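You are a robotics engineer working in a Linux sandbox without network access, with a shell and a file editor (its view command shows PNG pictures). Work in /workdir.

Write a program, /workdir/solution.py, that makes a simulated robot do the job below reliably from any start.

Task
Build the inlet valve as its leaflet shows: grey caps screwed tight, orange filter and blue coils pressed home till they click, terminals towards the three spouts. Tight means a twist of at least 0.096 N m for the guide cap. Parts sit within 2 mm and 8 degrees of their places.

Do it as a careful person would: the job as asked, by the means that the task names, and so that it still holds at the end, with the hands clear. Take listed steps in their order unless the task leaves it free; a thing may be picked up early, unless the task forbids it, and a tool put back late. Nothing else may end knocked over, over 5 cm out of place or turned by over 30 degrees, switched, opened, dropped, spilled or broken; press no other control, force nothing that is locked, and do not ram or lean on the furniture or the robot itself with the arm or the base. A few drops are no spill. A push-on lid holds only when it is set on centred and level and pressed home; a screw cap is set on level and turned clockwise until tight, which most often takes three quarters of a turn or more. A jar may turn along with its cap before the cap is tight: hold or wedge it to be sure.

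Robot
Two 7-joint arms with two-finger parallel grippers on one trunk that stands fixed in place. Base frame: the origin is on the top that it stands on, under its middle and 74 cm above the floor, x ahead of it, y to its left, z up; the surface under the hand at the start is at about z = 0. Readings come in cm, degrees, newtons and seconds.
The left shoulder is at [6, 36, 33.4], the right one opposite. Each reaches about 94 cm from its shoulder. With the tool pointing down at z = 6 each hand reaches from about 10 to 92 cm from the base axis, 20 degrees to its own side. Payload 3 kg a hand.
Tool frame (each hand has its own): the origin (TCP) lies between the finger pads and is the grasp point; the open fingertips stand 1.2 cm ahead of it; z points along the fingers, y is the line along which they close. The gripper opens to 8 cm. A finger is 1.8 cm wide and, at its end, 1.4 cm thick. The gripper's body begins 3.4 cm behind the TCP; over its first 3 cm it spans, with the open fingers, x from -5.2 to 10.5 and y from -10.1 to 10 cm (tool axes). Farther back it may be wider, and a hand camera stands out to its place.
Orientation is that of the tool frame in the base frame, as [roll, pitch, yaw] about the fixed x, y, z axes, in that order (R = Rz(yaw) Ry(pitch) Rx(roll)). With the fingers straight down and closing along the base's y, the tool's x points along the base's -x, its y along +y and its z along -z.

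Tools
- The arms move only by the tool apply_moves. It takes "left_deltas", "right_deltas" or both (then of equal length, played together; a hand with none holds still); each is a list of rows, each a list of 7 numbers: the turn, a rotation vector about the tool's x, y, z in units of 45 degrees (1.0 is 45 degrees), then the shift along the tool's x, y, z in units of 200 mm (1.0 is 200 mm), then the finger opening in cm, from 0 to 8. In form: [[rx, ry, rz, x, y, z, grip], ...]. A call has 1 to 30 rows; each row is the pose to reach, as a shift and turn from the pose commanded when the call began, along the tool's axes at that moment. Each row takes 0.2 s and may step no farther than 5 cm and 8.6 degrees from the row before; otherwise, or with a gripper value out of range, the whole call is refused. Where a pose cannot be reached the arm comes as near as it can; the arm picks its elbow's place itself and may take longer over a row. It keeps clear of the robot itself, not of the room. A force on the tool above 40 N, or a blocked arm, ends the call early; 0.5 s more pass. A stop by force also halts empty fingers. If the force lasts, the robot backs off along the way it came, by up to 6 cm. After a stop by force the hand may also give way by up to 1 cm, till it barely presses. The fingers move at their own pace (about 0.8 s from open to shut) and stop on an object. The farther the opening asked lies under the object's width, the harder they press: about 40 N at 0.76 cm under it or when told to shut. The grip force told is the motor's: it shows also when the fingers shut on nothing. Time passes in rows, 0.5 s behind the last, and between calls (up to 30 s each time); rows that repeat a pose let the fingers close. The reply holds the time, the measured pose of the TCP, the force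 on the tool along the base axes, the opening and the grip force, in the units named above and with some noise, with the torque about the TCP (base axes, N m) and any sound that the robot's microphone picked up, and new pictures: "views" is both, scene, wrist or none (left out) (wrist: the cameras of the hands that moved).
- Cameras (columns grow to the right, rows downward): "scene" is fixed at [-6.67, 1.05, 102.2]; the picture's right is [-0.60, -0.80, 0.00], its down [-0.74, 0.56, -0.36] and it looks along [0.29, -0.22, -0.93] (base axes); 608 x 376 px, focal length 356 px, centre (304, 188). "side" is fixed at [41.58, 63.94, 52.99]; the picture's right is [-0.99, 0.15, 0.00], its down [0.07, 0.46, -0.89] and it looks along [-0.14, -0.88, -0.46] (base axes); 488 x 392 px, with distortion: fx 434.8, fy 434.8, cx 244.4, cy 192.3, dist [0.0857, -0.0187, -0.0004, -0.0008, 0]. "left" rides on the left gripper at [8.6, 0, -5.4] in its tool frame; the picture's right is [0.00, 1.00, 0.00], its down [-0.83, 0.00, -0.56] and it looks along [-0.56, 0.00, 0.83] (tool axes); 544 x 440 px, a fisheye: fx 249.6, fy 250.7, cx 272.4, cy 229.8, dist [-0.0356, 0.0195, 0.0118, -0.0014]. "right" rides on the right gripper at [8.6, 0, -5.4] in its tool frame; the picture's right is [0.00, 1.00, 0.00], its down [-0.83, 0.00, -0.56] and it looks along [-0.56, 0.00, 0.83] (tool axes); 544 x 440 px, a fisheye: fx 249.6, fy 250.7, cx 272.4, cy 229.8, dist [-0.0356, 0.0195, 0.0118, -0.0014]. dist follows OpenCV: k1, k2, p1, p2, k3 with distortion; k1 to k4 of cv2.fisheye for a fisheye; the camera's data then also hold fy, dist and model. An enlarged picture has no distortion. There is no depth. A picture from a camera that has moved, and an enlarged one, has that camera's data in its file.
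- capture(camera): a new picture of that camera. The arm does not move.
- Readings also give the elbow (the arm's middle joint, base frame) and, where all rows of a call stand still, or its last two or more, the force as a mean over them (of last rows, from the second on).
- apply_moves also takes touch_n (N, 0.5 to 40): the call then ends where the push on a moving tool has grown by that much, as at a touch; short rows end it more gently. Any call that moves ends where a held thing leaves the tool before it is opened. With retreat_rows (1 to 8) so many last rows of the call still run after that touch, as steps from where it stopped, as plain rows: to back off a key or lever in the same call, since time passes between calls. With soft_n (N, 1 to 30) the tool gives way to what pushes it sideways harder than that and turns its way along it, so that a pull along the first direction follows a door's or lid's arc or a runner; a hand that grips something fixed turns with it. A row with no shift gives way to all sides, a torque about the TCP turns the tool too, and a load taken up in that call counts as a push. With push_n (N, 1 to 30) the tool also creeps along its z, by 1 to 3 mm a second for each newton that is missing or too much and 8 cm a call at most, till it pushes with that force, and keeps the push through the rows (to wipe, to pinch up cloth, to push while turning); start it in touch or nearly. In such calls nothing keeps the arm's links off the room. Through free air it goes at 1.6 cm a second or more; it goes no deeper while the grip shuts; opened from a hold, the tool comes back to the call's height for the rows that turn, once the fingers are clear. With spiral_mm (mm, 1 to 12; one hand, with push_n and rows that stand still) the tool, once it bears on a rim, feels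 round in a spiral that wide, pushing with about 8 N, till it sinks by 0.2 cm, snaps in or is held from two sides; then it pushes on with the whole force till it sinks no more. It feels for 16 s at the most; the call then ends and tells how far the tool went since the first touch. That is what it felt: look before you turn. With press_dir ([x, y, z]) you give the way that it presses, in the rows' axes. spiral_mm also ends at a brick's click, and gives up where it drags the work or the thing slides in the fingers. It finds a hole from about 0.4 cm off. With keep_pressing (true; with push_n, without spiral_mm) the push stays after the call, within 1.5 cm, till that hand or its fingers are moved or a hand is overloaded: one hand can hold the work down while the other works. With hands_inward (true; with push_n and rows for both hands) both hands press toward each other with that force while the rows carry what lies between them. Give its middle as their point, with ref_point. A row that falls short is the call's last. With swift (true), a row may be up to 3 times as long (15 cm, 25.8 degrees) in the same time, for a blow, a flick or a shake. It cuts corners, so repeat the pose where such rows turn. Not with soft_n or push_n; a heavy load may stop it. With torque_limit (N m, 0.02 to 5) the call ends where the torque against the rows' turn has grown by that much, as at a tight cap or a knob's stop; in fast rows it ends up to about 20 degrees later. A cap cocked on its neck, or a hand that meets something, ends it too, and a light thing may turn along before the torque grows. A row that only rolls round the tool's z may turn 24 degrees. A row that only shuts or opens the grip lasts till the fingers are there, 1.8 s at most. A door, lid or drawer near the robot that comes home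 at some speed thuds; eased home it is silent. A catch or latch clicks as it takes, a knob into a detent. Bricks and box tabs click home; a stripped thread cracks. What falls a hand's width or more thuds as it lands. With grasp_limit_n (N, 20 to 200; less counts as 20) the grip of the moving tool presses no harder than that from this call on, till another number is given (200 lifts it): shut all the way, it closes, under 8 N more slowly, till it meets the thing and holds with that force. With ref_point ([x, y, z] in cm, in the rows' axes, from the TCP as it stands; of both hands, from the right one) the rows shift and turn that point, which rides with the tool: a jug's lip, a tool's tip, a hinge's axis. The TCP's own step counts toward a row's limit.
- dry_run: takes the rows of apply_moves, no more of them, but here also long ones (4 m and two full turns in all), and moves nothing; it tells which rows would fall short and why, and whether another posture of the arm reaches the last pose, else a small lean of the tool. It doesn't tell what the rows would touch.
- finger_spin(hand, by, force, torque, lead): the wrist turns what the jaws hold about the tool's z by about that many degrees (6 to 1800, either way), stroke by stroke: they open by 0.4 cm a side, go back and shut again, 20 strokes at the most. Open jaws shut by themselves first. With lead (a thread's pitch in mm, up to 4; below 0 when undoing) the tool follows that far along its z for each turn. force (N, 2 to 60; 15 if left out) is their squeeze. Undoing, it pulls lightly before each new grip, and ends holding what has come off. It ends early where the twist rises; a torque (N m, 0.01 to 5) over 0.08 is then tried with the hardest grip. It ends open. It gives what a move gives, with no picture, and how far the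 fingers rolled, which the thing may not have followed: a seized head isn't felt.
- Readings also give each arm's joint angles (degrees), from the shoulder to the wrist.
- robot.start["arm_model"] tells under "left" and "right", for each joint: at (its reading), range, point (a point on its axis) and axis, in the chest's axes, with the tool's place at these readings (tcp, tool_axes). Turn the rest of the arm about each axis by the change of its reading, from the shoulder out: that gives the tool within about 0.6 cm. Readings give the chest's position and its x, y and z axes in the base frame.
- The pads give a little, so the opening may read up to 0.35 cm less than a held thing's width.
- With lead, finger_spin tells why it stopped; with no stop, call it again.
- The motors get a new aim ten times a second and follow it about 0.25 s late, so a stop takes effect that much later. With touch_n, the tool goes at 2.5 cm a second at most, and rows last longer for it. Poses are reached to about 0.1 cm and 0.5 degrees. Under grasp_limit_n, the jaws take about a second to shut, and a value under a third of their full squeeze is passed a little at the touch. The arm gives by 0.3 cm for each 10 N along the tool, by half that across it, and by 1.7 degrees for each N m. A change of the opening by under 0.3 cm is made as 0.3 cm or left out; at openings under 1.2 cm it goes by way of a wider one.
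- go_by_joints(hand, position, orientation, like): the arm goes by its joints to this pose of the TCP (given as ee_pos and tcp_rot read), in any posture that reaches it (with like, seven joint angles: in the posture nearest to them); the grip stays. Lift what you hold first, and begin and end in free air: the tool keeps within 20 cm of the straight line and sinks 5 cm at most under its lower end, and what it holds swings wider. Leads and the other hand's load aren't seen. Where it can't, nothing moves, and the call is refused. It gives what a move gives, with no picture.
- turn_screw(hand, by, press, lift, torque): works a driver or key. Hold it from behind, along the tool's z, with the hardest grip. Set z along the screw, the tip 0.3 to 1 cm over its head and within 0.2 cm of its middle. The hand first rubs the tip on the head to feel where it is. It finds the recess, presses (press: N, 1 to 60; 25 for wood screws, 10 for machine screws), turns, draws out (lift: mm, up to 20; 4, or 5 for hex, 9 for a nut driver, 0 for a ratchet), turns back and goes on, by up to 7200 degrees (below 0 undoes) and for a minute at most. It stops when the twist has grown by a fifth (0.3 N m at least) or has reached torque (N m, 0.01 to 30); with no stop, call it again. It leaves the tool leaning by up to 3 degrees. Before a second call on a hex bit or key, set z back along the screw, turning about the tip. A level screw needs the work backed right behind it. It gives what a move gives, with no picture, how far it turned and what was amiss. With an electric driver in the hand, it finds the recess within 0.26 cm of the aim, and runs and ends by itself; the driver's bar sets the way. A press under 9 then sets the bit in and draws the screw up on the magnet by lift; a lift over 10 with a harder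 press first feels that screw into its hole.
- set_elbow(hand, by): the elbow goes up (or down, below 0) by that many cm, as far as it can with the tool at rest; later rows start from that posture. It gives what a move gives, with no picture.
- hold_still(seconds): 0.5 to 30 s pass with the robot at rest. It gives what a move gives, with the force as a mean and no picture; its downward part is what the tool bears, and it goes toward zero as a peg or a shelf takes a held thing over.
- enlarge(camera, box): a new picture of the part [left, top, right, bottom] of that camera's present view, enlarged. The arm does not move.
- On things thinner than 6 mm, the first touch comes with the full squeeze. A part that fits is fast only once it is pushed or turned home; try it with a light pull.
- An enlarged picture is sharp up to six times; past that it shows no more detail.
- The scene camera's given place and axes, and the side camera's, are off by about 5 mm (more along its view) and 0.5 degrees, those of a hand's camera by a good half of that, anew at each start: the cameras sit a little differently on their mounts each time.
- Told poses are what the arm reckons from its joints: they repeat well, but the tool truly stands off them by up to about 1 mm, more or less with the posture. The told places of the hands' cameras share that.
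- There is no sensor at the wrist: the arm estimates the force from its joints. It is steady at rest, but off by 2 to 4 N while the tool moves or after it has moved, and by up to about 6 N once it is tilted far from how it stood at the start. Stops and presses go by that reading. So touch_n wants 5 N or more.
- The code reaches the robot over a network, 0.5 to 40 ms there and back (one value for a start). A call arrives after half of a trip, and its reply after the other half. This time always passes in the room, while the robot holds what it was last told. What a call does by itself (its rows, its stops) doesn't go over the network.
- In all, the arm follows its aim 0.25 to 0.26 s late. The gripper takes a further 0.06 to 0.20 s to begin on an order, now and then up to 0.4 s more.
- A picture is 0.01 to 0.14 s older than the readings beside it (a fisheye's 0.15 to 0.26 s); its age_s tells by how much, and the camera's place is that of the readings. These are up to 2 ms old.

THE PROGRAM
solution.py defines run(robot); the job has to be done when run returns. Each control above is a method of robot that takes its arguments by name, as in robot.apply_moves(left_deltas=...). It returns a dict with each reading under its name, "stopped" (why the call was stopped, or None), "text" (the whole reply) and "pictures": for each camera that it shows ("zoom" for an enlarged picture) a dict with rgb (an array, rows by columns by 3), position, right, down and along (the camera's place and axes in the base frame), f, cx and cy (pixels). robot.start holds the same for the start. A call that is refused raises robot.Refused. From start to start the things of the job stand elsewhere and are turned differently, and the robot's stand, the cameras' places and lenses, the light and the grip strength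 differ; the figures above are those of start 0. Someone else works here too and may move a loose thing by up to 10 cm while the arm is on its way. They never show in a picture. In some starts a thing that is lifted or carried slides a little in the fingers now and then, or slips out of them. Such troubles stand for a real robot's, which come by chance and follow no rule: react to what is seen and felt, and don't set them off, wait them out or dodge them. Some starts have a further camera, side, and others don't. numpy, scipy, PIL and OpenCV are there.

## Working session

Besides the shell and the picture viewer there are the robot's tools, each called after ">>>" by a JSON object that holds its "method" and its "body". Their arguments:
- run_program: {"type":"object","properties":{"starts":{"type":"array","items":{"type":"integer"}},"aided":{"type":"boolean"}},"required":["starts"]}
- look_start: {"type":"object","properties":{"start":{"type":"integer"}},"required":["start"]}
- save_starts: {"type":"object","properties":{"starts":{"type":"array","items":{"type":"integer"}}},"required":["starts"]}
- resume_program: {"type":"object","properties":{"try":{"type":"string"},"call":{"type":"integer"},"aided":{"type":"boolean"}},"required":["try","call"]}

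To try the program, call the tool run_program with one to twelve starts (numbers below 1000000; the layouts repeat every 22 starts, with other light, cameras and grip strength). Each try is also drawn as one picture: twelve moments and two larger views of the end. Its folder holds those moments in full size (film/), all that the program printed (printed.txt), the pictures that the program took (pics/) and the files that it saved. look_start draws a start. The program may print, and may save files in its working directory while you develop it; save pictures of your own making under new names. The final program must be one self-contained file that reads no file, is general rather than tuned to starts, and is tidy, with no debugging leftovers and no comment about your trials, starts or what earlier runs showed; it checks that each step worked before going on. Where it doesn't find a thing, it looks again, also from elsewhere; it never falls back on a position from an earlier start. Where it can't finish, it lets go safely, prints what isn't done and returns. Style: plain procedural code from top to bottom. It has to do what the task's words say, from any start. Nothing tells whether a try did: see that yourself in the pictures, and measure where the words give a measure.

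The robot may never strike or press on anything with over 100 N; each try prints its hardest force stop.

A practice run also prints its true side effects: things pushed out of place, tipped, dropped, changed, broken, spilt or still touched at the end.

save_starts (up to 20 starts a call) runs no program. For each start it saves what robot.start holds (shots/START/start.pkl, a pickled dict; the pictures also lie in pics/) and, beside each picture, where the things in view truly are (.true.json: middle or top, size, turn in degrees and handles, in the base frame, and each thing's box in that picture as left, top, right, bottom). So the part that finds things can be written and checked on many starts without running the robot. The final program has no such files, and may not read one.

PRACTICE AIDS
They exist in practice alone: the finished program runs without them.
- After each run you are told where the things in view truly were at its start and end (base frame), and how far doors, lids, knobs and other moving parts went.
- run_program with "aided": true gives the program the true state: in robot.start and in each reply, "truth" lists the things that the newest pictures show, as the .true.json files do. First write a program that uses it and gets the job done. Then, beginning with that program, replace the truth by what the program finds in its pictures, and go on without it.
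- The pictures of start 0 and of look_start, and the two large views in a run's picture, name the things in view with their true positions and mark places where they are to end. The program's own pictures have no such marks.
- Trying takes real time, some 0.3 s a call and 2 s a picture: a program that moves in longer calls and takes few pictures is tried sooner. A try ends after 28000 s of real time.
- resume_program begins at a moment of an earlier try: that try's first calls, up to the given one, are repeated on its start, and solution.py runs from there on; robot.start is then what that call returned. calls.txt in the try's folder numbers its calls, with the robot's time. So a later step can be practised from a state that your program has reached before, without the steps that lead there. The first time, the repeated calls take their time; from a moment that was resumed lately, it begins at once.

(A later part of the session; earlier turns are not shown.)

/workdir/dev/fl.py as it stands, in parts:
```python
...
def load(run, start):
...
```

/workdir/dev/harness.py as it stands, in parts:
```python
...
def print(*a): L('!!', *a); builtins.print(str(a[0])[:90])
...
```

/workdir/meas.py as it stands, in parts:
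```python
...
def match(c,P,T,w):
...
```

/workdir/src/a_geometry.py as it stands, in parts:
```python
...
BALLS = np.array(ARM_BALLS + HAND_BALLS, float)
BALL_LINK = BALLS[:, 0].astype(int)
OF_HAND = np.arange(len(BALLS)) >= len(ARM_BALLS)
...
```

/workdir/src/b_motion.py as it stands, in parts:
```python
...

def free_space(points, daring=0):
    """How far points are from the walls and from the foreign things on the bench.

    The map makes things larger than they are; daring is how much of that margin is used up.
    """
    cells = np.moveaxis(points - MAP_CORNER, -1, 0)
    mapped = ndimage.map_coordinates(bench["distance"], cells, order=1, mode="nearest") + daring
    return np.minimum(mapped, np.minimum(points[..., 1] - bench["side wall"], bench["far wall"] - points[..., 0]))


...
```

View /workdir/v/a.png

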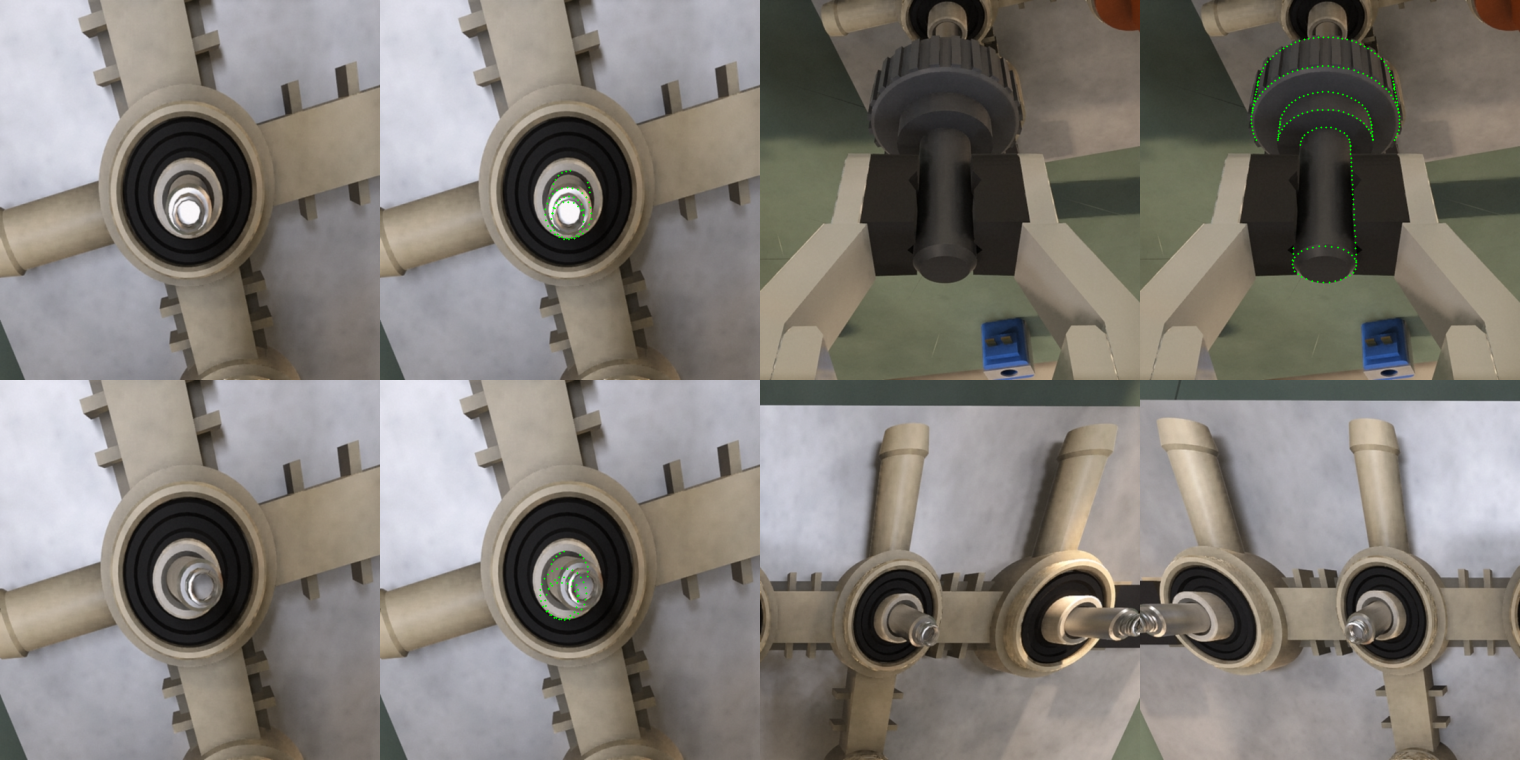

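```bash
cd /workdir && cat > /tmp/t5.py <<'E'
exec(open('/workdir/dev/fl.py').read())
g = S
things, b = pickle.load(open('/workdir/runs/043_start57/stock.pkl', 'rb'))
g['things'][:] = things; g['bench'].update(b); g['bench']['views'] = []
g['now'].update({'left_joint angles': g['PARKED'], 'right_joint angles': g['PARKED']})
g['draw_map']([])
print('wall', g['bench']['side wall'], g['bench']['side edge'])
for q in ([24,-8,-46,168,134,-22,-57], [15,13,-38,164,148,-4,-68], [21,16,-30,169,127,-6,-53], [26,27,-32,166,131,3,-53]):
    q = np.array(q, float)
    print(q, g['arm_gaps']('right', q[None], g['PARKED'])[0])
    c = g['balls_at']('right', q)[0]; r = g['BALLS'][:, 4]
    gap = c[:, 1] - r - g['bench']['side wall']; k = gap.argmin(); print('  wall ball', k, g['BALLS'][k], c[k], gap[k])
    f, s = g['BALL_PAIRS']; own = np.linalg.norm(c[f] - c[s], axis=-1) - r[f] - r[s]; k = own.argmin(); print('  own', f[k], s[k], own[k])
    print('  link4 balls', [(k, c[k].round(1).tolist()) for k in range(16, 22)])
print(np.round(g['glided']('right', np.array([[24,-8,-46,168,134,-22,-57.]]), g['tool_at']('right', np.array([24,-8,-46,168,134,-22,-57.])), g['tool_at']('right', np.array([15,13,-38,164,148,-4,-68.])))[0]))
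E
python /tmp/t5.py; ls runs/043_start57/film; sed -n 82,86p runs/043_start57/calls.txt | cut -c1-300; sed -n 215,334p src/a_geometry.py | tail -75
```

```text
wall -59.199999999999996 -59.199999999999996
[ 24.  -8. -46. 168. 134. -22. -57.] [ 1.51 30.   18.47 24.    0.94 30.    3.    2.39]
  wall ball 21 [4. 0. 8. 0. 5.] [ 31.91 -52.26  32.72] 1.9406031948265436
  own 0 23 2.5060928096846977
  link4 balls [(16, [22.0, -44.4, 52.4]), (17, [25.1, -49.1, 49.4]), (18, [27.8, -52.0, 45.0]), (19, [30.1, -53.0, 39.5]), (20, [30.6, -49.1, 32.2]), (21, [31.9, -52.3, 32.7])]
[ 15.  13. -38. 164. 148.  -4. -68.] [ 2.64 30.   18.43  3.6  -2.01 30.    2.33 -0.33]
  wall ball 21 [4. 0. 8. 0. 5.] [ 30.83 -54.54  27.05] -0.33758343339903263
  own 0 23 3.6417338721569754
  link4 balls [(16, [28.6, -43.1, 47.4]), (17, [29.6, -48.7, 44.3]), (18, [30.3, -52.4, 39.9]), (19, [30.7, -54.4, 34.1]), (20, [30.2, -51.1, 26.5]), (21, [30.8, -54.5, 27.1])]
[ 21.  16. -30. 169. 127.  -6. -53.] [ 2.64 30.   18.43  3.65  4.98 30.    1.54 -0.68]
  wall ball 38 [ 6.  -3.2  0.  -7.5  2.8] [ 19.95 -52.17  13.33] 4.234027706381163
  own 0 23 3.64269431206585
  link4 balls [(16, [29.0, -37.6, 45.2]), (17, [32.3, -41.6, 41.4]), (18, [34.0, -44.4, 36.6]), (19, [34.3, -45.9, 30.7]), (20, [30.7, -43.6, 23.6]), (21, [33.1, -46.1, 23.7])]
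[ 26.  27. -32. 166. 131.   3. -53.] [ 3.76 30.   18.5   3.24  4.99 30.    1.84 -3.49]
  wall ball 38 [ 6.  -3.2  0.  -7.5  2.8] [ 20.32 -52.09  10.1 ] 4.305153751459052
  own 0 23 4.761243075344603
  link4 balls [(16, [31.6, -35.4, 41.4]), (17, [34.5, -39.9, 37.7]), (18, [35.7, -43.1, 33.1]), (19, [35.4, -45.2, 27.4]), (20, [31.0, -43.6, 20.5]), (21, [33.4, -46.1, 20.6])]
[[ 23.  13. -41. 167. 135.  -2. -50.]]
00_0s.png
01_59s.png
02_96s.png
03_196s.png
04_309s.png
05_430s.png
06_532s.png
07_734s.png
08_1013s.png
09_1255s.png
10_1468s.png
11_1663s.png
82 155.3 s enlarge
83 157.3 s apply_moves
84 160.6 s apply_moves
85 162.1 s hold_still
86 165.5 s apply_moves
        frames[:, j] = frames[:, j - 1] @ frames[:, j]
    frames[:, 6, :, 3] += TOOL_LENGTH * frames[:, 6, :, 2]
    return frames[..., :3, :3], frames[..., :3, 3] + SHOULDER[hand]


def tool_at(hand, joints):
    axes, origins = link_frames(hand, joints)
    return pose(origins[0, 6], axes[0, 6])


def postures(hand, goal):
    """The postures that reach a pose, for all settings of the last joint in steps."""
    last = np.tile(np.arange(LIMITS[6, 0] + 2, LIMITS[6, 1], 5.0), 4)
    wrist_side = np.repeat([1, 1, -1, -1], len(last) // 4)
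    shoulder_side = np.repeat([1, -1, 1, -1], len(last) // 4)
    t7 = np.radians(MIRROR[hand] * last + 180)[:, None]
    x6, y6 = np.cos(t7) * goal[:3, 0] - np.sin(t7) * goal[:3, 1], -goal[:3, 2]
    span = goal[:3, 3] + TOOL_LENGTH * y6 - LINK_OFFSET[6] * x6 - SHOULDER[hand]
    length = norm(span, axis=1)
    upper, fore = np.hypot(LINK_LENGTH[2], LINK_OFFSET[3]), np.hypot(LINK_LENGTH[4], LINK_OFFSET[3])
    upper_bend, fore_bend = np.arctan2(LINK_OFFSET[3], LINK_LENGTH[2]), np.arctan2(LINK_OFFSET[3], LINK_LENGTH[4])
    with np.errstate(invalid="ignore"):
        t4 = np.arccos((upper ** 2 + fore ** 2 - length ** 2) / (2 * upper * fore)) - np.pi - upper_bend - fore_bend
        beta = np.arccos((fore ** 2 + length ** 2 - upper ** 2) / (2 * fore * length)) + fore_bend
        dx, dy = dot(span, x6), dot(span, y6)
        t6 = np.pi / 2 - np.arctan2(dy, dx) - wrist_side * np.arccos(length * np.cos(beta) / np.hypot(dx, dy))
    s6, c6, s4, c4 = (f(t)[:, None] for t in (t6, t4) for f in (np.sin, np.cos))
    z5, x5 = s6 * x6 + c6 * y6, c6 * x6 - s6 * y6
    x4 = -unit(span - dot(span, z5)[:, None] * z5)
    z4 = np.cross(x4, z5)
    z3, x3 = s4 * x4 + c4 * z5, c4 * x4 - s4 * z5
    angles = np.stack([np.arctan2(shoulder_side * z3[:, 1], shoulder_side * z3[:, 0]),
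                       shoulder_side * np.arccos(np.clip(z3[:, 2], -1, 1)),
                       np.arctan2(-shoulder_side * z4[:, 2], -shoulder_side * x3[:, 2]), t4,
                       np.arctan2(-dot(x5, z4), dot(x5, x4)), t6 - np.pi, t7[:, 0]], 1)
    joints = (np.degrees(angles) * joint_signs(hand) + 180) % 360 - 180
    joints[:, 6] = last
    return joints[leeway(joints) > 0]


def leeway(joints):
    """How far the tightest joint is from the end of its range."""
    return np.minimum(joints - LIMITS[:, 0], LIMITS[:, 1] - joints).min(-1)


def jacobians(hand, axes, origins):
    """How the tool moves for each joint; a radian of its turn counts as 20 cm."""
    spins = axes[..., 2] * joint_signs(hand)[:, None]
    return np.concatenate([np.cross(spins, origins[:, 6:] - origins), 20 * spins], -1)


def follow(hand, joints, goal):
    """Where postures end when the tool goes straight to a pose nearby, and how far each falls short."""
    for _ in range(4):
        axes, origins = link_frames(hand, joints)
        spin = np.cross(axes[:, 6].transpose(0, 2, 1), goal[:3, :3].T).sum(1) / 2
        short = np.hstack([goal[:3, 3] - origins[:, 6], 20 * spin])
        rates = jacobians(hand, axes, origins)
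        step = rates @ np.linalg.solve(rates.transpose(0, 2, 1) @ rates + 0.5 * np.eye(6), short[..., None])
        joints = joints + np.degrees(np.clip(step[..., 0], -0.3, 0.3))
    return joints, norm(short, axis=1)


def tool(hand):
    return pose(now[hand + "_ee_pos"], Rotation.from_euler("xyz", now[hand + "_tcp_rot"], degrees=True).as_matrix())


def joints_of(hand):
    return np.array(now[hand + "_joint angles"], float)


def other(hand):
    return HANDS[1 - HANDS.index(hand)]
```

```bash
cd /workdir && cat > /tmp/t6.py <<'E'
exec(open('/workdir/dev/fl.py').read())
g = S
recs, get = load('043', 50)
for i in (103, 106):
    r = get(i)
    t = dict(kind=r['kind'], pose=r['start'].copy())
    sh = [g['turn'](g['Z'], yaw)[:3, 0] * far for far, yaw in g['NEARBY']]
    for s in sh:
        t['pose'] = g['pose'](s) @ r['start']
        s_ = g['fit'](r['views'], t, r['leeways'], **r['k']); print(i, s, round(s_, 2), g['middle'](t), round(g['tilt_of'](t), 1))
    for yaw in range(0, 360, 90):
        t['pose'] = r['start'] @ g['turn'](g['Z'], yaw) @ g['turn'](g['Y'], 6)
        s_ = g['fit'](r['views'], t, r['leeways'], **r['k']); print(i, 'tilt', yaw, round(s_, 2), g['middle'](t), round(g['tilt_of'](t), 1))
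E
python /tmp/t6.py; grep -h "^EXAM.* n1 " runs/03[6-9]_start*/log.txt runs/04[01]_start*/log.txt | sed -E 's/  +/ /g' | cut -c1-130 | awk '{print $2, $5, $0 ~ /TRUE/}' | sort | awk '{a[$1]=a[$1]" "$2} END{for(k in a) print k, a[k]}'
```

```text
103 [0. 0. 0.] 0.82 [ 30.98 -38.59   5.29] 1.8
103 [0.3 0.  0. ] 0.64 [ 31.17 -38.58   5.28] 2.9
103 [0.  0.3 0. ] 0.49 [ 30.98 -38.29   5.24] 2.0
103 [-0.3  0.   0. ] 0.22 [ 30.61 -38.57   5.26] 1.2
103 [-0.  -0.3  0. ] 0.36 [ 30.94 -38.9    5.32] 4.3
103 tilt 0 0.3 [ 30.82 -38.7    5.21] 8.9
103 tilt 90 0.65 [ 31.   -38.62   5.06] 3.1
103 tilt 180 0.25 [ 31.09 -38.43   5.12] 8.0
103 tilt 270 0.29 [ 30.88 -38.48   5.24] 6.0
106 [0. 0. 0.] 0.34 [ 30.92 -38.57   5.25] 2.4
106 [0.3 0.  0. ] 0.65 [ 31.21 -38.56   5.14] 1.1
106 [0.  0.3 0. ] 0.43 [ 30.95 -38.29   5.2 ] 1.4
106 [-0.3  0.   0. ] 0.26 [ 30.66 -38.59   5.22] 2.7
106 [-0.  -0.3  0. ] 0.28 [ 30.97 -38.94   5.34] 3.1
106 tilt 0 0.24 [ 30.82 -38.71   5.28] 8.5
106 tilt 90 0.4 [ 31.06 -38.67   5.32] 7.5
106 tilt 180 0.78 [ 31.08 -38.51   5.31] 7.1
106 tilt 270 0.33 [ 30.86 -38.46   5.21] 5.6
cap  0.19 0.19 0.20 0.20 0.20 0.21 0.21 0.22 0.22 0.22 0.23 0.23 0.23 0.24 0.24 0.24 0.26 0.27 0.27 0.31 0.34 0.35 0.36 0.39 0.40 0.50 0.51
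plunger  -0.00 -0.01 -0.01 -0.02 -0.04 -0.04 -0.05 -0.07 0.02 0.07 0.10 0.10 0.10 0.12 0.12 0.13 0.14 0.16 0.16 0.17 0.17 0.17 0.18 0.19 0.20 0.20 0.21 0.21 0.21 0.22 0.22 0.22 0.22 0.23 0.23 0.24 0.25 0.25 0.25 0.26 0.26 0.27 0.27 0.27 0.29 0.30 0.30 0.34 0.42 0.44 0.63 0.79 0.79 0.80 0.80 0.80 0.81 0.81 0.82 0.85
filter  0.24 0.27 0.28 0.29 0.30 0.30 0.32 0.33 0.33 0.33 0.33 0.33 0.35 0.35 0.36
diaphragm  0.41 0.83 0.89
coil  0.11 0.16 0.19
```

```bash
cd /workdir && cat > /tmp/t7.py <<'E'
exec(open('/workdir/dev/fl.py').read())
import re
g = S
for d in sorted(glob.glob('/workdir/runs/04[23]_start*')):
    things, b = pickle.load(open(d + '/stock.pkl', 'rb'))
    g['things'][:] = things; g['bench'].update(b); g['bench']['views'] = []
    g['now'].update({'left_joint angles': g['PARKED'], 'right_joint angles': g['PARKED']})
    g['draw_map']([]); g['things'][:] = things[:2]
    rows = []
    for l in open(d + '/log.txt'):
        m = re.match(r'\s+#(\d+) \d+s (ap|go|fi) ([lr]) .*? q\[([^\]]*)\]', l)
        if m:
            h = {'l': 'left', 'r': 'right'}[m[3]]; q = np.array(m[4].split(), float)
            c = g['balls_at'](h, q)[0]; arm = (g['BALL_LINK'] >= 2) & ~g['OF_HAND']
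            gap = (g['free_space'](c) - g['BALLS'][:, 4])[arm]; k = gap.argmin()
            wall = (c[:, 1] - g['BALLS'][:, 4] - g['bench']['side wall'])[arm].min()
            rows.append((round(gap[k], 1), round(wall, 1), int(m[1]), m[2]))
    print(d[-11:], g['bench']['side wall'], [tuple(map(str, r)) for r in sorted(rows)[:4]].__repr__().replace("'", ''))
E
python /tmp/t7.py; sed -n 670,700p runs/043_start47/log.txt | sed -E 's/  +/ /g' | cut -c1-200
```

```text
042_start24 -59.199999999999996 [(1.6, 1.6, 80, ap), (1.7, 1.7, 70, go), (1.7, 1.7, 73, ap), (2.6, 2.6, 74, ap)]
042_start26 -59.0 [(2.0, 2.0, 2, ap), (3.2, 15.9, 88, ap), (3.2, 15.9, 89, ap), (3.3, 3.4, 751, ap)]
042_start27 -69.2 [(-1.4, 21.2, 2, ap), (-0.7, 32.2, 2682, go), (-0.7, 32.2, 3000, go), (-0.7, 32.3, 835, go)]
042_start30 -79.2 [(2.7, 19.2, 150, ap), (2.7, 19.2, 151, ap), (3.2, 19.1, 149, ap), (3.9, 18.8, 152, ap)]
042_start33 -59.199999999999996 [(-1.4, 11.2, 2, ap), (3.0, 3.0, 384, ap), (3.1, 3.1, 374, go), (3.1, 3.1, 377, ap)]
042_start34 -59.199999999999996 [(2.7, 4.6, 782, ap), (2.7, 4.8, 779, ap), (2.8, 4.5, 781, ap), (2.8, 4.6, 780, ap)]
042_start36 -59.199999999999996 [(1.4, 33.1, 634, ap), (2.3, 12.3, 498, ap), (2.3, 33.0, 625, ap), (2.4, 12.3, 497, ap)]
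042_start37 -79.2 [(2.3, 2.3, 671, ap), (2.3, 2.6, 668, ap), (2.4, 2.6, 665, ap), (2.4, 2.6, 666, ap)]
042_start40 -59.0 [(2.2, 32.7, 87, ap), (2.4, 32.2, 90, ap), (2.4, 32.7, 88, ap), (2.4, 32.7, 89, ap)]
042_start41 -59.22607856324653 [(3.8, 3.8, 666, go), (3.9, 25.4, 580, ap), (3.9, 25.4, 581, ap), (3.9, 25.4, 582, ap)]
042_start42 -59.199999999999996 [(1.4, 1.4, 114, ap), (2.1, 2.1, 104, go), (2.1, 2.1, 107, ap), (2.1, 2.1, 108, ap)]
042_start43 -54.199999999999996 [(2.4, 57.8, 411, ap), (2.4, 57.8, 412, ap), (2.4, 58.4, 410, ap), (3.1, 57.6, 624, ap)]
043_start44 -54.0 [(4.0, 13.5, 105, ap), (4.1, 41.8, 700, ap), (4.1, 41.8, 701, ap), (4.2, 41.6, 699, ap)]
043_start45 -79.2 [(3.0, 3.7, 807, ap), (3.1, 3.8, 806, ap), (3.3, 4.0, 810, ap), (3.3, 49.7, 124, ap)]
043_start46 -59.199999999999996 [(1.8, 1.8, 716, ap), (1.9, 1.9, 704, go), (2.0, 2.0, 619, go), (2.6, 3.3, 489, ap)]
043_start47 -69.0 [(1.7, 1.9, 458, ap), (1.9, 2.4, 348, ap), (2.0, 2.2, 456, ap), (2.0, 2.3, 455, ap)]
043_start49 -69.2 [(-1.4, 21.1, 2, ap), (1.4, 2.1, 105, ap), (1.9, 2.6, 98, go), (1.9, 2.6, 101, ap)]
043_start50 -74.2 [(2.2, 2.5, 1037, ap), (2.2, 2.6, 1038, ap), (2.2, 2.8, 1036, ap), (2.5, 2.9, 1035, ap)]
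043_start51 -79.2 [(2.6, 3.0, 513, ap), (2.6, 3.1, 514, ap), (2.7, 3.2, 515, ap), (2.9, 18.9, 279, ap)]
043_start53 -59.599999999999994 [(4.0, 47.6, 591, ap), (4.0, 47.6, 592, ap), (4.2, 4.3, 471, ap), (4.3, 4.4, 469, ap)]
043_start54 -79.0 [(2.3, 2.8, 506, ap), (2.5, 3.0, 508, ap), (2.5, 3.0, 509, ap), (2.6, 3.1, 507, ap)]
043_start57 -59.199999999999996 [(-1.0, -0.3, 84, ap), (1.8, 1.8, 86, ap), (1.8, 1.8, 87, ap), (1.9, 1.9, 83, ap)]
043_start60 -79.4 [(2.5, 2.5, 461, ap), (2.6, 2.6, 460, ap), (2.6, 2.6, 463, ap), (2.6, 2.6, 464, ap)]
043_start61 -54.0 [(3.3, 3.3, 477, ap), (3.4, 48.7, 207, ap), (3.4, 48.7, 208, ap), (3.5, 3.5, 476, ap)]
 #610 1064s ap l n2 [ 45.01 -19.64 6.24] q[ 88 53 -39 93 41 49 32] F[-0.5, 1.7, -1.5] op 4.56 0.0
 #611 1065s ap l n2 {'touch_n': 15} [ 44.95 -19.74 8.27] q[ 88 51 -40 94 40 50 33] F[0.0, 1.8, -0.2] op 4.56 0.1
 #612 1066s ap l n2 [ 45.02 -19.7 14.01] q[ 91 46 -44 94 37 55 34] F[0.1, 1.8, -2.1] op 4.56 0.0
STEP #612
TAKE cap left at [ 44.98 -17.49 1.31] hold 0 30 ((0, 0), (0, 0), False) lean -50 fits False cost 22.1 open 3.5 way 2 h14 #612 real 2297
 #613 1068s ap l n1 [ 45. -19.75 14. ] q[ 91 46 -44 94 37 55 34] F[-0.6, 1.8, -0.6] op 3.56 0.0
 #614 1071s go l dq 3 [ 44.56 -15.93 14.01] q[ 94 35 -39 116 140 20 55] F[-0.8, 2.9, -2.6] op 3.56 0.0
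 fit[135] look_at cap share 0.17 at [ 45.01 -17.44 1.31] tilt 110.5 moved [ 0.03 0.06 -0. ] [ 0. -0. -0.07] 
 search look_at cap 0.82 [ 45.02 -18.52 1.31] off 1.03 tilt 110
 fit[136] look_at cap share 0.71 at [ 45.01 -18.5 1.3 ] tilt 108.2 moved [-0.01 0.02 -0.01] [2.32 0.01 0.12] 
 #617 1074s ap l n1 [ 44.56 -15.95 14.01] q[ 94 35 -39 115 140 20 56] F[-0.9, 3.0, -2.6] op 3.56 0.0
 #618 1074s ap l n1 [ 44.64 -16.92 14. ] q[ 94 36 -38 113 140 19 57] F[-0.7, 2.8, -2.2] op 3.56 0.0
 #619 1078s ap l n10 {'touch_n': 8} [ 44.64 -17. 4.68] q[ 93 50 -38 110 151 27 52] F[0.7, 2.3, -1.5] op 3.56 0.0
 #620 1080s ap l n3 {'touch_n': 8} [ 44.54 -16.99 3.1 ] q[ 92 51 -37 109 153 28 51] F[-0.5, 2.5, -2.5] op 3.56 0.0 stopped in row 3 (left hand): TOUCH
!! the left hand was stopped in row 3 (left hand): the force on the tool changed by as much as was asked; the commanded pose now lies on the row's line, as far along as the tool got
 #622 1086s ap l n9 {'touch_n': 15} [ 44.55 -16.98 11.99] q[ 94 39 -38 113 142 22 54] F[0.1, 2.5, -3.9] op 3.56 0.0
STEP #622
TAKE cap left at [ 45.01 -18.5 1.31] hold 0 30 ((0, 0), (0, 0), False) lean -50 fits False cost 20.2 open 3.5 way 2 h14 #622 real 2319
 #623 1087s ap l n1 [ 44.56 -16.99 11.98] q[ 94 39 -38 113 142 22 54] F[0.1, 2.5, -3.9] op 3.56 0.1
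 #624 1088s go l dq 3 [ 44.57 -17.03 14.08] q[ 93 36 -37 113 139 19 56] F[-1.1, 2.3, -1.5] op 3.56 0.1
 fit[137] look_at cap share 0.62 at [ 45.42 -18.31 1.31] tilt 110.5 moved [0.41 0.19 0. ] [-0.05 -0. 6.75] 
 search look_at cap 0.86 [ 45.34 -18.31 1.31] off 0.38 tilt 110
 fit[138] look_at cap share 0.52 at [ 45.43 -18.24 1.3 ] tilt 107.3 moved [ 0.08 0.07 -0.01] [ 3.16 0.36 -1.79] 
 #627 1091s ap l n1 [ 44.79 -16.74 13.92] q[ 96 38 -40 111 147 14 55] F[-0.3, 2.3, -3.8] op 3.56 0.1
 #628 1095s ap l n10 {'touch_n': 8} [ 44.9 -16.84 4.64] q[ 94 51 -38 108 158 22 52] F[-1.3, 3.0, -2.4] op 3.56 0.1
 #629 1096s ap l n3 {'touch_n': 8} [ 44.84 -16.8 3.33] q[ 95 53 -39 107 158 22 53] F[-0.1, 3.0, -2.3] op 3.56 0.0 stopped in row 3 (left hand): TOUCH
!! the left hand was stopped in row 3 (left hand): the force on the tool changed by as much as was asked; the commanded pose now lies on the row's line, as far along as the tool got
 #631 1102s ap l n9 {'touch_n': 15} [ 44.72 -16.82 11.98] q[ 94 40 -38 110 149 15 54] F[-1.0, 3.2, -3.8] op 3.56 0.1
STEP #631
TAKE cap right at [ 45.42 -18.31 1.31] hold 0 30 ((0, 0), (0, 0), False) lean -50 fits False cost 19.7 open 3.5 way 2 h14 #631 real 2342
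 #632 1104s ap r n1 [ 48.96 -36. 65.73] q[ 1 -25 -1 100 0 90 0] F[-0.8, 0.0, -1.6] op 3.53 0.1
```

```bash
cd /workdir; wc -l src/*.py; cat src/g_work.py
```

```text
   334 src/a_geometry.py
   367 src/b_motion.py
    57 src/c_camera.py
   287 src/d_vision.py
   175 src/e_survey.py
   353 src/f_plan.py
   145 src/f_seek.py
   464 src/g_work.py
  2182 total


# ---------------------------------------------------------------- taking a part and setting it down

NEARBY = [(0, 0)] + [(0.3, yaw) for yaw in range(0, 360, 90)]


def look_at(hand, part):
    """Finds a loose part again from close by; one that is gone, or that the hand keeps failing at, is forgotten."""
    kind, place = part["kind"], middle(part)
    view, found = close_view(hand, place, RADII[kind] + 2), [(0, part["pose"])]
    if part.get("propped") or part.get("moves") and tilt_of(part) > 1:
        found.append(best_fit(view, part, [turn(Z, yaw)[:3, 0] * far for far, yaw in NEARBY], ON_BENCH))
    if not part.get("propped"):
        score, part["pose"] = search(view, kind, place, 1.5)
        if score > 0.5:
            share = fit([view], part, ON_BENCH if tilt_of(part) < 1 else (0.3, 0.3, 0.1, 4, 4, 8))
            found.append((share, at_rest(kind, part["pose"])[1]))
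    share, part["pose"] = max(found, key=lambda result: result[0])
    part["looks"] = part.get("looks", 0) + 1
    end_for_end = kind == "plunger" and tilt_of(part) > 45 and ribs_seen([view], part["pose"]) < 0.3
    if share < 0.4 or part["looks"] > 4 or end_for_end:
        forget(part)
        bench["last seen"] = place
        raise Trouble(f"a {kind} is not where it was thought to be")


def grips_part(hand, width):
    return 0.3 * width < now[hand + "_opening"] < width + 0.4 and now[hand + "_gripper_force"] > 1


def go_in(act):
    """Takes the hand along an act's way to the pose over its goal."""
    unfinished.append(act["goal"])
    travel(act["hand"], act["posture"])
    for frame in act["way"][1:-1]:
        move(act["hand"], frame)


def withdraw(hand, height, back=Z):
    """Takes the hand back and up to a height, gently at first; after a push the arm lags behind."""
    move(hand, pose(2 * back) @ tool(hand), pace=1.0, tolerance=1.6, touch_n=15)
    if tool(hand)[2, 3] < height - 0.5:
        move(hand, pose(back * (height - tool(hand)[2, 3]) / back[2]) @ tool(hand))


def way_back(act):
    """The shift from an act's goal to the pose before it."""
    return act["way"][-2][:3, 3] - act["goal"][:3, 3]


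def go_out(act):
    """Takes the hand back along the way by which it came."""
    withdraw(act["hand"], act["way"][-2][2, 3], unit(way_back(act)))
    for frame in act["way"][-3::-1]:
        move(act["hand"], frame)
    unfinished.pop()


def adapted(plan, earlier):
    """A planned grasp, now that its part is seen in another pose than earlier: made anew, or else kept as it was.

    None if neither will do.
    """
    hand, part, goal = plan["hand"], plan["part"], plan["goal"]
    anew = (grasp_of(part, plan["hold"], *plan["manner"]) if "hold" in plan
            else dict(plan, goal=part["pose"] @ inv(earlier) @ goal))
    if anew is None or norm(spin_of(inv(goal) @ anew["goal"])) > 20 or angle_between(
            anew["inside"][:3, 2], plan["inside"][:3, 2]) > 20:
        return None
    over = pose(way_back(plan)) @ anew["goal"]
    joints, good = glided(hand, joints_of(hand)[None], tool(hand), over)
    if good[0] and glided(hand, joints, over, anew["goal"])[1][0] and add_room(anew) < np.inf:
        return anew
    slide = goal[:3, :3].T @ (middle(part) - carry(earlier, MIDDLES[part["kind"]]))
    kept = dict(plan, inside=pose(slide * (1, 0, 1)) @ plan["inside"], span=plan["span"] + 2 * abs(slide[1]), fits=False)
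    return kept if norm(slide) < 0.6 and add_bite(dict(kept, askew=kept["span"])) + add_room(kept) < np.inf else None


def take(plan):
    """Goes to a part, looks at it and lifts it, unless it turns out to need another plan."""
    hand, part, earlier = plan["hand"], plan["part"], plan["part"]["pose"]
    set_opening(hand, plan["opening"])
    go_in(plan)
    look_at(hand, part)
    grasp = adapted(plan, earlier)
    if grasp is None:
        return
    goal = grasp["goal"]
    if grasp["opening"] != plan["opening"]:
        set_opening(hand, grasp["opening"])
    move(hand, pose(way_back(plan)) @ goal)
    for far in (3, 0.5):
        lower(hand, pose(far * unit(way_back(plan))) @ goal)
    if glide(hand, goal, pace=0.15, touch_n=8)["stopped"]:
        if norm(tool(hand)[:3, 3] - goal[:3, 3]) > 0.3:
            raise Trouble(f"the fingers are held up over the {part['kind']}")
        ease_off(hand)
    set_opening(hand, 0.0, grasp_limit_n=20 if part["kind"] == "diaphragm" else 200)
    fits = plan["fits"] and grasp["fits"]
    if not fits and grasp["width"] + 0.3 < now[hand + "_opening"] < min(2 * RADII[part["kind"]], grasp["opening"] - 0.3):
        inside = inv(goal) @ part["pose"]
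        grasp.update(width=now[hand + "_opening"], inside=pose(-carry(inside, MIDDLES[part["kind"]]) * Y) @ inside)
    if not grips_part(hand, grasp["width"]):
        set_opening(hand, grasp["opening"])
        raise Trouble(f"the fingers did not close on the {part['kind']}")
    missed = (inv(tool(hand)) @ goal)[:3, 3] * (1, 0, 1)
    held.update(hand=hand, kind=part["kind"], width=grasp["width"], inside=pose(missed) @ grasp["inside"],
                fits=fits, misses=0, moves=part.get("moves", 0) + 1)
    forget(part)
    go_out(plan)
    look_at_held()


def drag(act):
    """Draws a part along with the shut fingertips; it then has to be found again."""
    hand, part = act["hand"], act["part"]
    forget(part)
    bench["last seen"] = middle(part) + act["shift"]
    set_opening(hand, 0.0)
    go_in(act)
    lower(hand, raised(act["goal"], 0.8))
    if glide(hand, raised(act["goal"], -0.3), pace=0.15, touch_n=6)["stopped"]:
        glide(hand, pose(act["shift"]) @ tool(hand), pace=0.3, push_n=6)
    withdraw(hand, act["way"][-2][2, 3])


def check_grip():
    hand, kind = held["hand"], held["kind"]
    if not grips_part(hand, held["width"]):
        bench["last seen"] = tool(hand)[:3, 3]
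        held.clear()
        raise Trouble(f"the {kind} has left the fingers")


def look_at_held():
    """Sees whether the part is still in the fingers, and whether it has slid in them."""
    let_settle()
    check_grip()
    hand, kind = held["hand"], held["kind"]
    frame = tool(hand)
    squashed = frame @ np.diag([1, now[hand + "_opening"] / held["width"] if kind == "diaphragm" else 1, 1, 1])
    part = dict(kind=kind, pose=squashed @ held["inside"])
    view = close_view(hand, middle(part), RADII[kind] + 0.8)
    across = unit(np.cross(frame[:3, 1], middle(part) - camera_of(view)[:3, 3]))
    share, seen = best_fit(view, part, [across * slide for slide in (0, 0.25, -0.25, 0.5, -0.5)],
                           (0.12, 0.03, 0.12, 0.5, 3, 0.5), axes=frame[:3, :3])
    seen = inv(squashed) @ seen
    slide = (carry(seen, MIDDLES[kind]) - carry(held["inside"], MIDDLES[kind])) * (1, 0, 1)
    swivel = spin_of(seen @ inv(held["inside"]))[1]
    if share > 0.4 and (abs(dot(frame[:3, :3] @ slide, across)) > 0.13 or abs(swivel) > 3):
        centre = pose(carry(held["inside"], MIDDLES[kind]))
        held["inside"] = pose(slide) @ centre @ turn(Y, swivel) @ inv(centre) @ held["inside"]


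def ease_off(hand):
    """Takes back most of the push with which the hand bears on something; a pull would undo a catch."""
    push = now[hand + "_force"][2]
    if push > 10:
        back = steps_between(tool(hand), raised(tool(hand), 0.03 * (push - 7)), 0.3, 8)
        command("apply_moves", **rows_for(hand, back))


def let_go():
    """Opens the fingers, and returns the part's kind and pose."""
    hand = held["hand"]
    part = dict(kind=held["kind"], pose=tool(hand) @ held["inside"])
    ease_off(hand)
    set_opening(hand, held["width"] + RELEASE)
    held.clear()
    return part


def set_down():
    """Stands the held part on a free spot of the bench."""
    act = plan_put_down()
    if act is None:
        raise Trouble(f"there is no room to set the {held['kind']} down")
    hand, goal = act["hand"], act["goal"]
    go_in(act)
    lower(hand, raised(goal, 2))
    look_at_held()
    glide(hand, raised(goal, -min(0.3, lowest_point(goal, held["width"]) - 0.05)), pace=0.15, touch_n=6)
    check_grip()
    width, moves = held["width"], held["moves"]
    part = let_go()
    things.append(dict(settled(part["kind"], part["pose"]), moves=moves))
    set_opening(hand, min(8.0, max(width + 2, 2 * HALVES[part["kind"]][1] + 1)))
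    move(hand, tool(hand) @ pose(-2 * Z), pace=1.0)
    go_out(act)


# ---------------------------------------------------------------- fitting a part

TWIST = 0.15  # in N m, at which a cap is taken to be tight; 0.096 is asked for
PITCH = 2  # of a cap's thread, in mm
LEAST_TURN, MOST_TURN = 270, 1080  # that a cap takes till it is tight


def check_fitted(hand, part):
    """Looks whether a fitted part is in the pose that it should have; one that has snapped in is surely there."""
    kind, home, centre = part["kind"], part["pose"], middle(part)
    view = close_view(hand, centre, RADII[kind] + 1)
    share = fit([view], part, (0.08, 0.08, 0.3, 4, 4, 4), widths=(0.25, 0.15, 0.1, 0.06, 0.04, 0.03))
    off, sight = middle(part) - centre, unit(centre - camera_of(view)[:3, 3])
    if share < (0.55 if kind == "diaphragm" else 0.4) and not FITS[kind]["push"]:
        forget(part)
        raise Trouble(f"a {kind} is not at its place")
    if share > 0.55 and (norm(off - 0.6 * dot(off, sight) * sight) > 0.3 or norm(spin_of(inv(home) @ part["pose"])) > 7):
        del part["place"]
        raise Trouble(f"a {kind} does not sit right")
    part["pose"] = home


def seen_shift(hand, place):
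    """How far from its reckoned position a place of the valve is seen to be; what belongs under it is checked."""
    kind, x, y = place
    under = part_at(({"plunger": "diaphragm", "cap": "plunger", "coil": "cap"}.get(kind), x, y))
    if kind in ("plunger", "cap"):
        check_fitted(hand, under)
    guide = under if kind in ("plunger", "coil") else all_of("valve")[0]
    reckoned, target = guide["pose"], home_of(place)[:3, 3]
    share = fit([close_view(hand, target, 2.8)], guide, (0.15, 0.15, 0.05, 0.1, 0.1, 0.1))
    shift, guide["pose"] = carry(guide["pose"] @ inv(reckoned), target) - target, reckoned
    if share < 0.3:
        raise Trouble(f"the place for the {kind} does not look as it should")
    return pose(shift)


def snapped():
    """Whether a catch was heard to take, and not to let go again."""
    sounds = " ".join(heard)
    return max(sounds.rfind("snap"), sounds.rfind("click")) > sounds.rfind("pop")


def press_home(hand, goal, kind):
    """Lowers the held part till it touches, feels for the hole if it is on the rim, pushes, and tells if it is in."""
    entry, rest, push = (FITS[kind][name] for name in ("entry", "rest", "push"))

    def left():
        return tool(hand)[2, 3] - goal[2, 3] - rest

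    lower(hand, raised(goal, entry + 0.6))
    heard.clear()
    glide(hand, raised(goal, -0.3), pace=0.12, touch_n=6)
    check_grip()
    for width in (3, 5):
        if left() > 0.22 and not snapped():
            stand(hand, 3, push_n=10, spiral_mm=width)
    if left() > 0.22 or not push:
        return left() <= 0.22
    for force in (push, 30):
        if not snapped():
            stand(hand, 8, push_n=force)
    return snapped()


def stroke(hand, cap, way, start):
    """Gives a cap a part of a turn, clockwise if way is 1, and tells whether its twist has stopped the fingers."""
    reply = command("finger_spin", hand=hand, by=way * STROKE, force=60, torque=TWIST, lead=way * PITCH)
    cap["turned"] += way * abs(reply["fingers rolled"])
    stopped, posture = reply["stopped"] or "", joints_of(hand)
    set_opening(hand, max(now[hand + "_opening"], 1.8))
    move(hand, start)
    if "passed its limit" in stopped or "blocked" in stopped:
        refused[hand].append(posture)
        raise Trouble("the arm can't turn the cap in this posture")
    return "torque" in stopped or "too hard" in stopped


def tighten(hand, cap):
    """Turns a cap till it is tight, or till the arm needs another posture. One that jams at once is undone."""
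    start = tool(hand)
    while not cap["tight"] and cap["turned"] < MOST_TURN:
        cap["tight"] = stroke(hand, cap, 1, start)
        joints = joints_of(hand)
        if leeway(joints) < 5 or not glided(hand, joints[None], start, start @ turn(Z, STROKE + 20))[1][0]:
            break
    if cap["tight"] and cap["turned"] < LEAST_TURN:
        for _ in range(LEAST_TURN // STROKE + 1):
            stroke(hand, cap, -1, start)
        del cap["place"]
        raise Trouble("the cap jams on its thread")
    if not cap["tight"] and cap["turned"] >= MOST_TURN:
        del cap["place"]
        raise Trouble("the cap turns and does not get tight")


def return_to(cap):
    """Takes the fingers to a cap that is on its thread but not tight, and goes on turning it."""
    hand, grip = usable[0], grasp_of(cap, 0, 0)
    act = plan_fitting(hand, grip, cap["place"], [thing for thing in things if thing is not cap])
    if act is None:
        raise Trouble("there is no way to get at a cap")
    set_opening(hand, grip["width"] + 1.4)
    travel(hand, act["posture"])
    move(hand, act["way"][1])
    lower(hand, raised(act["goal"], 3))
    lower(hand, raised(act["goal"], 0.2))
    tighten(hand, cap)
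    withdraw(hand, act["way"][1][2, 3])


def insert(place):
    """Fits the held part at its place."""
    hand, kind = held["hand"], held["kind"]
    act = plan_fitting(hand, held, place, things)
    if act is None or held["misses"] > 1:
        held["fits"] = False
        return
    travel(hand, act["posture"])
    home, over = seen_shift(hand, place) @ act["home"], act["way"][1]
    move(hand, over)
    held["misses"] += 1
    lower(hand, raised(home @ inv(held["inside"]), FITS[kind]["entry"] + 1.2))
    look_at_held()
    if not press_home(hand, home @ inv(held["inside"]), kind):
        raise Trouble(f"the {kind} does not go in")
    if not FITS[kind]["push"]:
        check_grip()
    let_go()
    part = dict(kind=kind, pose=home, propped=True, place=place, turned=0, tight=kind != "cap")
    things.append(part)
    if kind == "cap":
        tighten(hand, part)
    withdraw(hand, over[2, 3])
    if FITS[kind]["push"] and not snapped():
        del part["place"]
        raise Trouble(f"the {kind} has come loose again")
    if kind != "cap":
        check_fitted(hand, part)
    part["pose"] = home_of(place) @ turn(Z, spin_of(inv(home_of(place)) @ home)[2])


# ---------------------------------------------------------------- the job

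MOST_STEPS, MOST_TROUBLES, MOST_SEARCHES, MOST_SECONDS = 150, 25, 3, 3200


def endangered_parts():
    """The parts that the growing valve would put out of reach."""
    parts = [part for kind in FITS for part in loose(kind) if not part.get("safe")]
    for part in parts:
        part["safe"] = bool(when_due(part["kind"], plan_fetch, [part]))
    return [part for part in parts if not part["safe"]]


def plan_any_fetch(parts):
    fallen = [part for part in parts if part.get("propped")]
    return (plan_fetch(parts) or plan_fetch(fallen, ways_to_take=rough_grasps)
            or plan_fetch(parts, ways_to_take=stretched_grasps) or plan_fetch(parts, ways_to_take=rough_grasps))


def plan_to_free(parts):
    """A grasp of one of these parts to set it out anew, or else of a part that is in the way of one."""
    plan, known = plan_any_fetch(parts), list(things)
    for part in parts if plan is None else []:
        around = [near for kind in FITS for near in loose(kind) if 0 < norm(middle(near) - middle(part)) < 14]
        for near in around:
            forget(near)
        alone = around and plan_any_fetch([part])
        things[:] = known
        plan = plan or alone and plan_any_fetch([near for near in around if hand_gap(alone["goal"], alone["opening"], [near]) < 0.3])
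    return plan or None


def next_step(place):
    """Does the next thing that is needed to fill a place."""
    slack_caps = [cap for cap in all_of("cap") if "place" in cap and not cap["tight"]]
    if slack_caps:
        return_to(slack_caps[0])
        return
    if held:
        if held["fits"] and held["kind"] == place[0]:
            insert(place)
        else:
            set_down()
        return
    for kind in FITS:
        if len(all_of(kind)) < COUNTS[kind] and (kind not in given_up or kind == place[0] and not loose(kind)):
            look_for(kind)
    due = [part for part in loose(place[0]) if middle(part)[2] > 3.5] or loose(place[0])
    plan = place == PLACES[0] and plan_to_free(endangered_parts()) or plan_direct(due, place) or plan_to_free(due)
    if plan:
        take(plan)
        return
    act = plan_drag([part for part in due if tilt_of(part) > 15])
    if act:
        drag(act)
        return
    for part in due:
        forget(part)
        bench["last seen"] = middle(part)
    raise Trouble(f"there is no way to take a {place[0]}")


def recover():
    """After a trouble: notes a part that has left the fingers, lets go of one that is fast, and lifts the hands."""
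    command("hold_still", seconds=1)
    if held and not grips_part(held["hand"], held["width"]):
        bench["last seen"] = tool(held["hand"])[:3, 3]
        held.clear()
    for hand in HANDS:
        for _ in range(2):
            if tool(hand)[2, 3] < HOVERS[-1] - 1:
                stopped = glide(hand, raised(tool(hand), HOVERS[-1] - tool(hand)[2, 3]), pace=1.0, touch_n=15)["stopped"]
                if stopped and held.get("hand") == hand:
                    part = let_go()
                    things.append(dict(part, propped=True))


def worked(step, *arguments):
    """Does a step and tells whether it went without trouble."""
    try:
        step(*arguments)
    except Trouble as trouble:
        print(trouble)
        attempted(recover)
        return False
    return True


def build():
    """Fills one place after another."""
    troubles = 0
    for _ in range(MOST_STEPS):
        place = next_place()
        if not place or troubles >= MOST_TROUBLES or given_up.count(place[0]) >= MOST_SEARCHES or now["time_s"] > MOST_SECONDS:
            return
        troubles += not worked(next_step, place)


def leave_here():
    """Lowers the held part till it rests on whatever is under it, and lets go."""
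    hand = held["hand"]
    glide(hand, raised(tool(hand), 0.2 - lowest_point(tool(hand), held["width"])), pace=1.0, touch_n=6)
    let_go()
    withdraw(hand, HOVER)


def clear_hands():
    """Puts down what is still held and parks the arms."""
    for step in (set_down, set_down, leave_here):
        if held:
            worked(step)
    for hand in usable:
        attempted(swing, hand, PARKED)


def run(given_robot):
    global robot
    robot = given_robot
    now.update(robot.start, settled=True)
    for hand in HANDS:
        asked[hand], mount[hand] = 8.0, np.eye(4)
        lenses[hand] = view_of(robot.start["pictures"][hand], hand)
    for hand in HANDS:
        attempted(rise, hand, 38)
    if worked(take_stock) and worked(choose_builder):
        build()
    clear_hands()
    missing = [place[0] for place in PLACES if not part_at(place)]
    missing += ["tightening a cap" for cap in all_of("cap") if "place" in cap and not cap["tight"]]
    print("Not done: " + ", ".join(missing) if missing else "The valve is built.")
```

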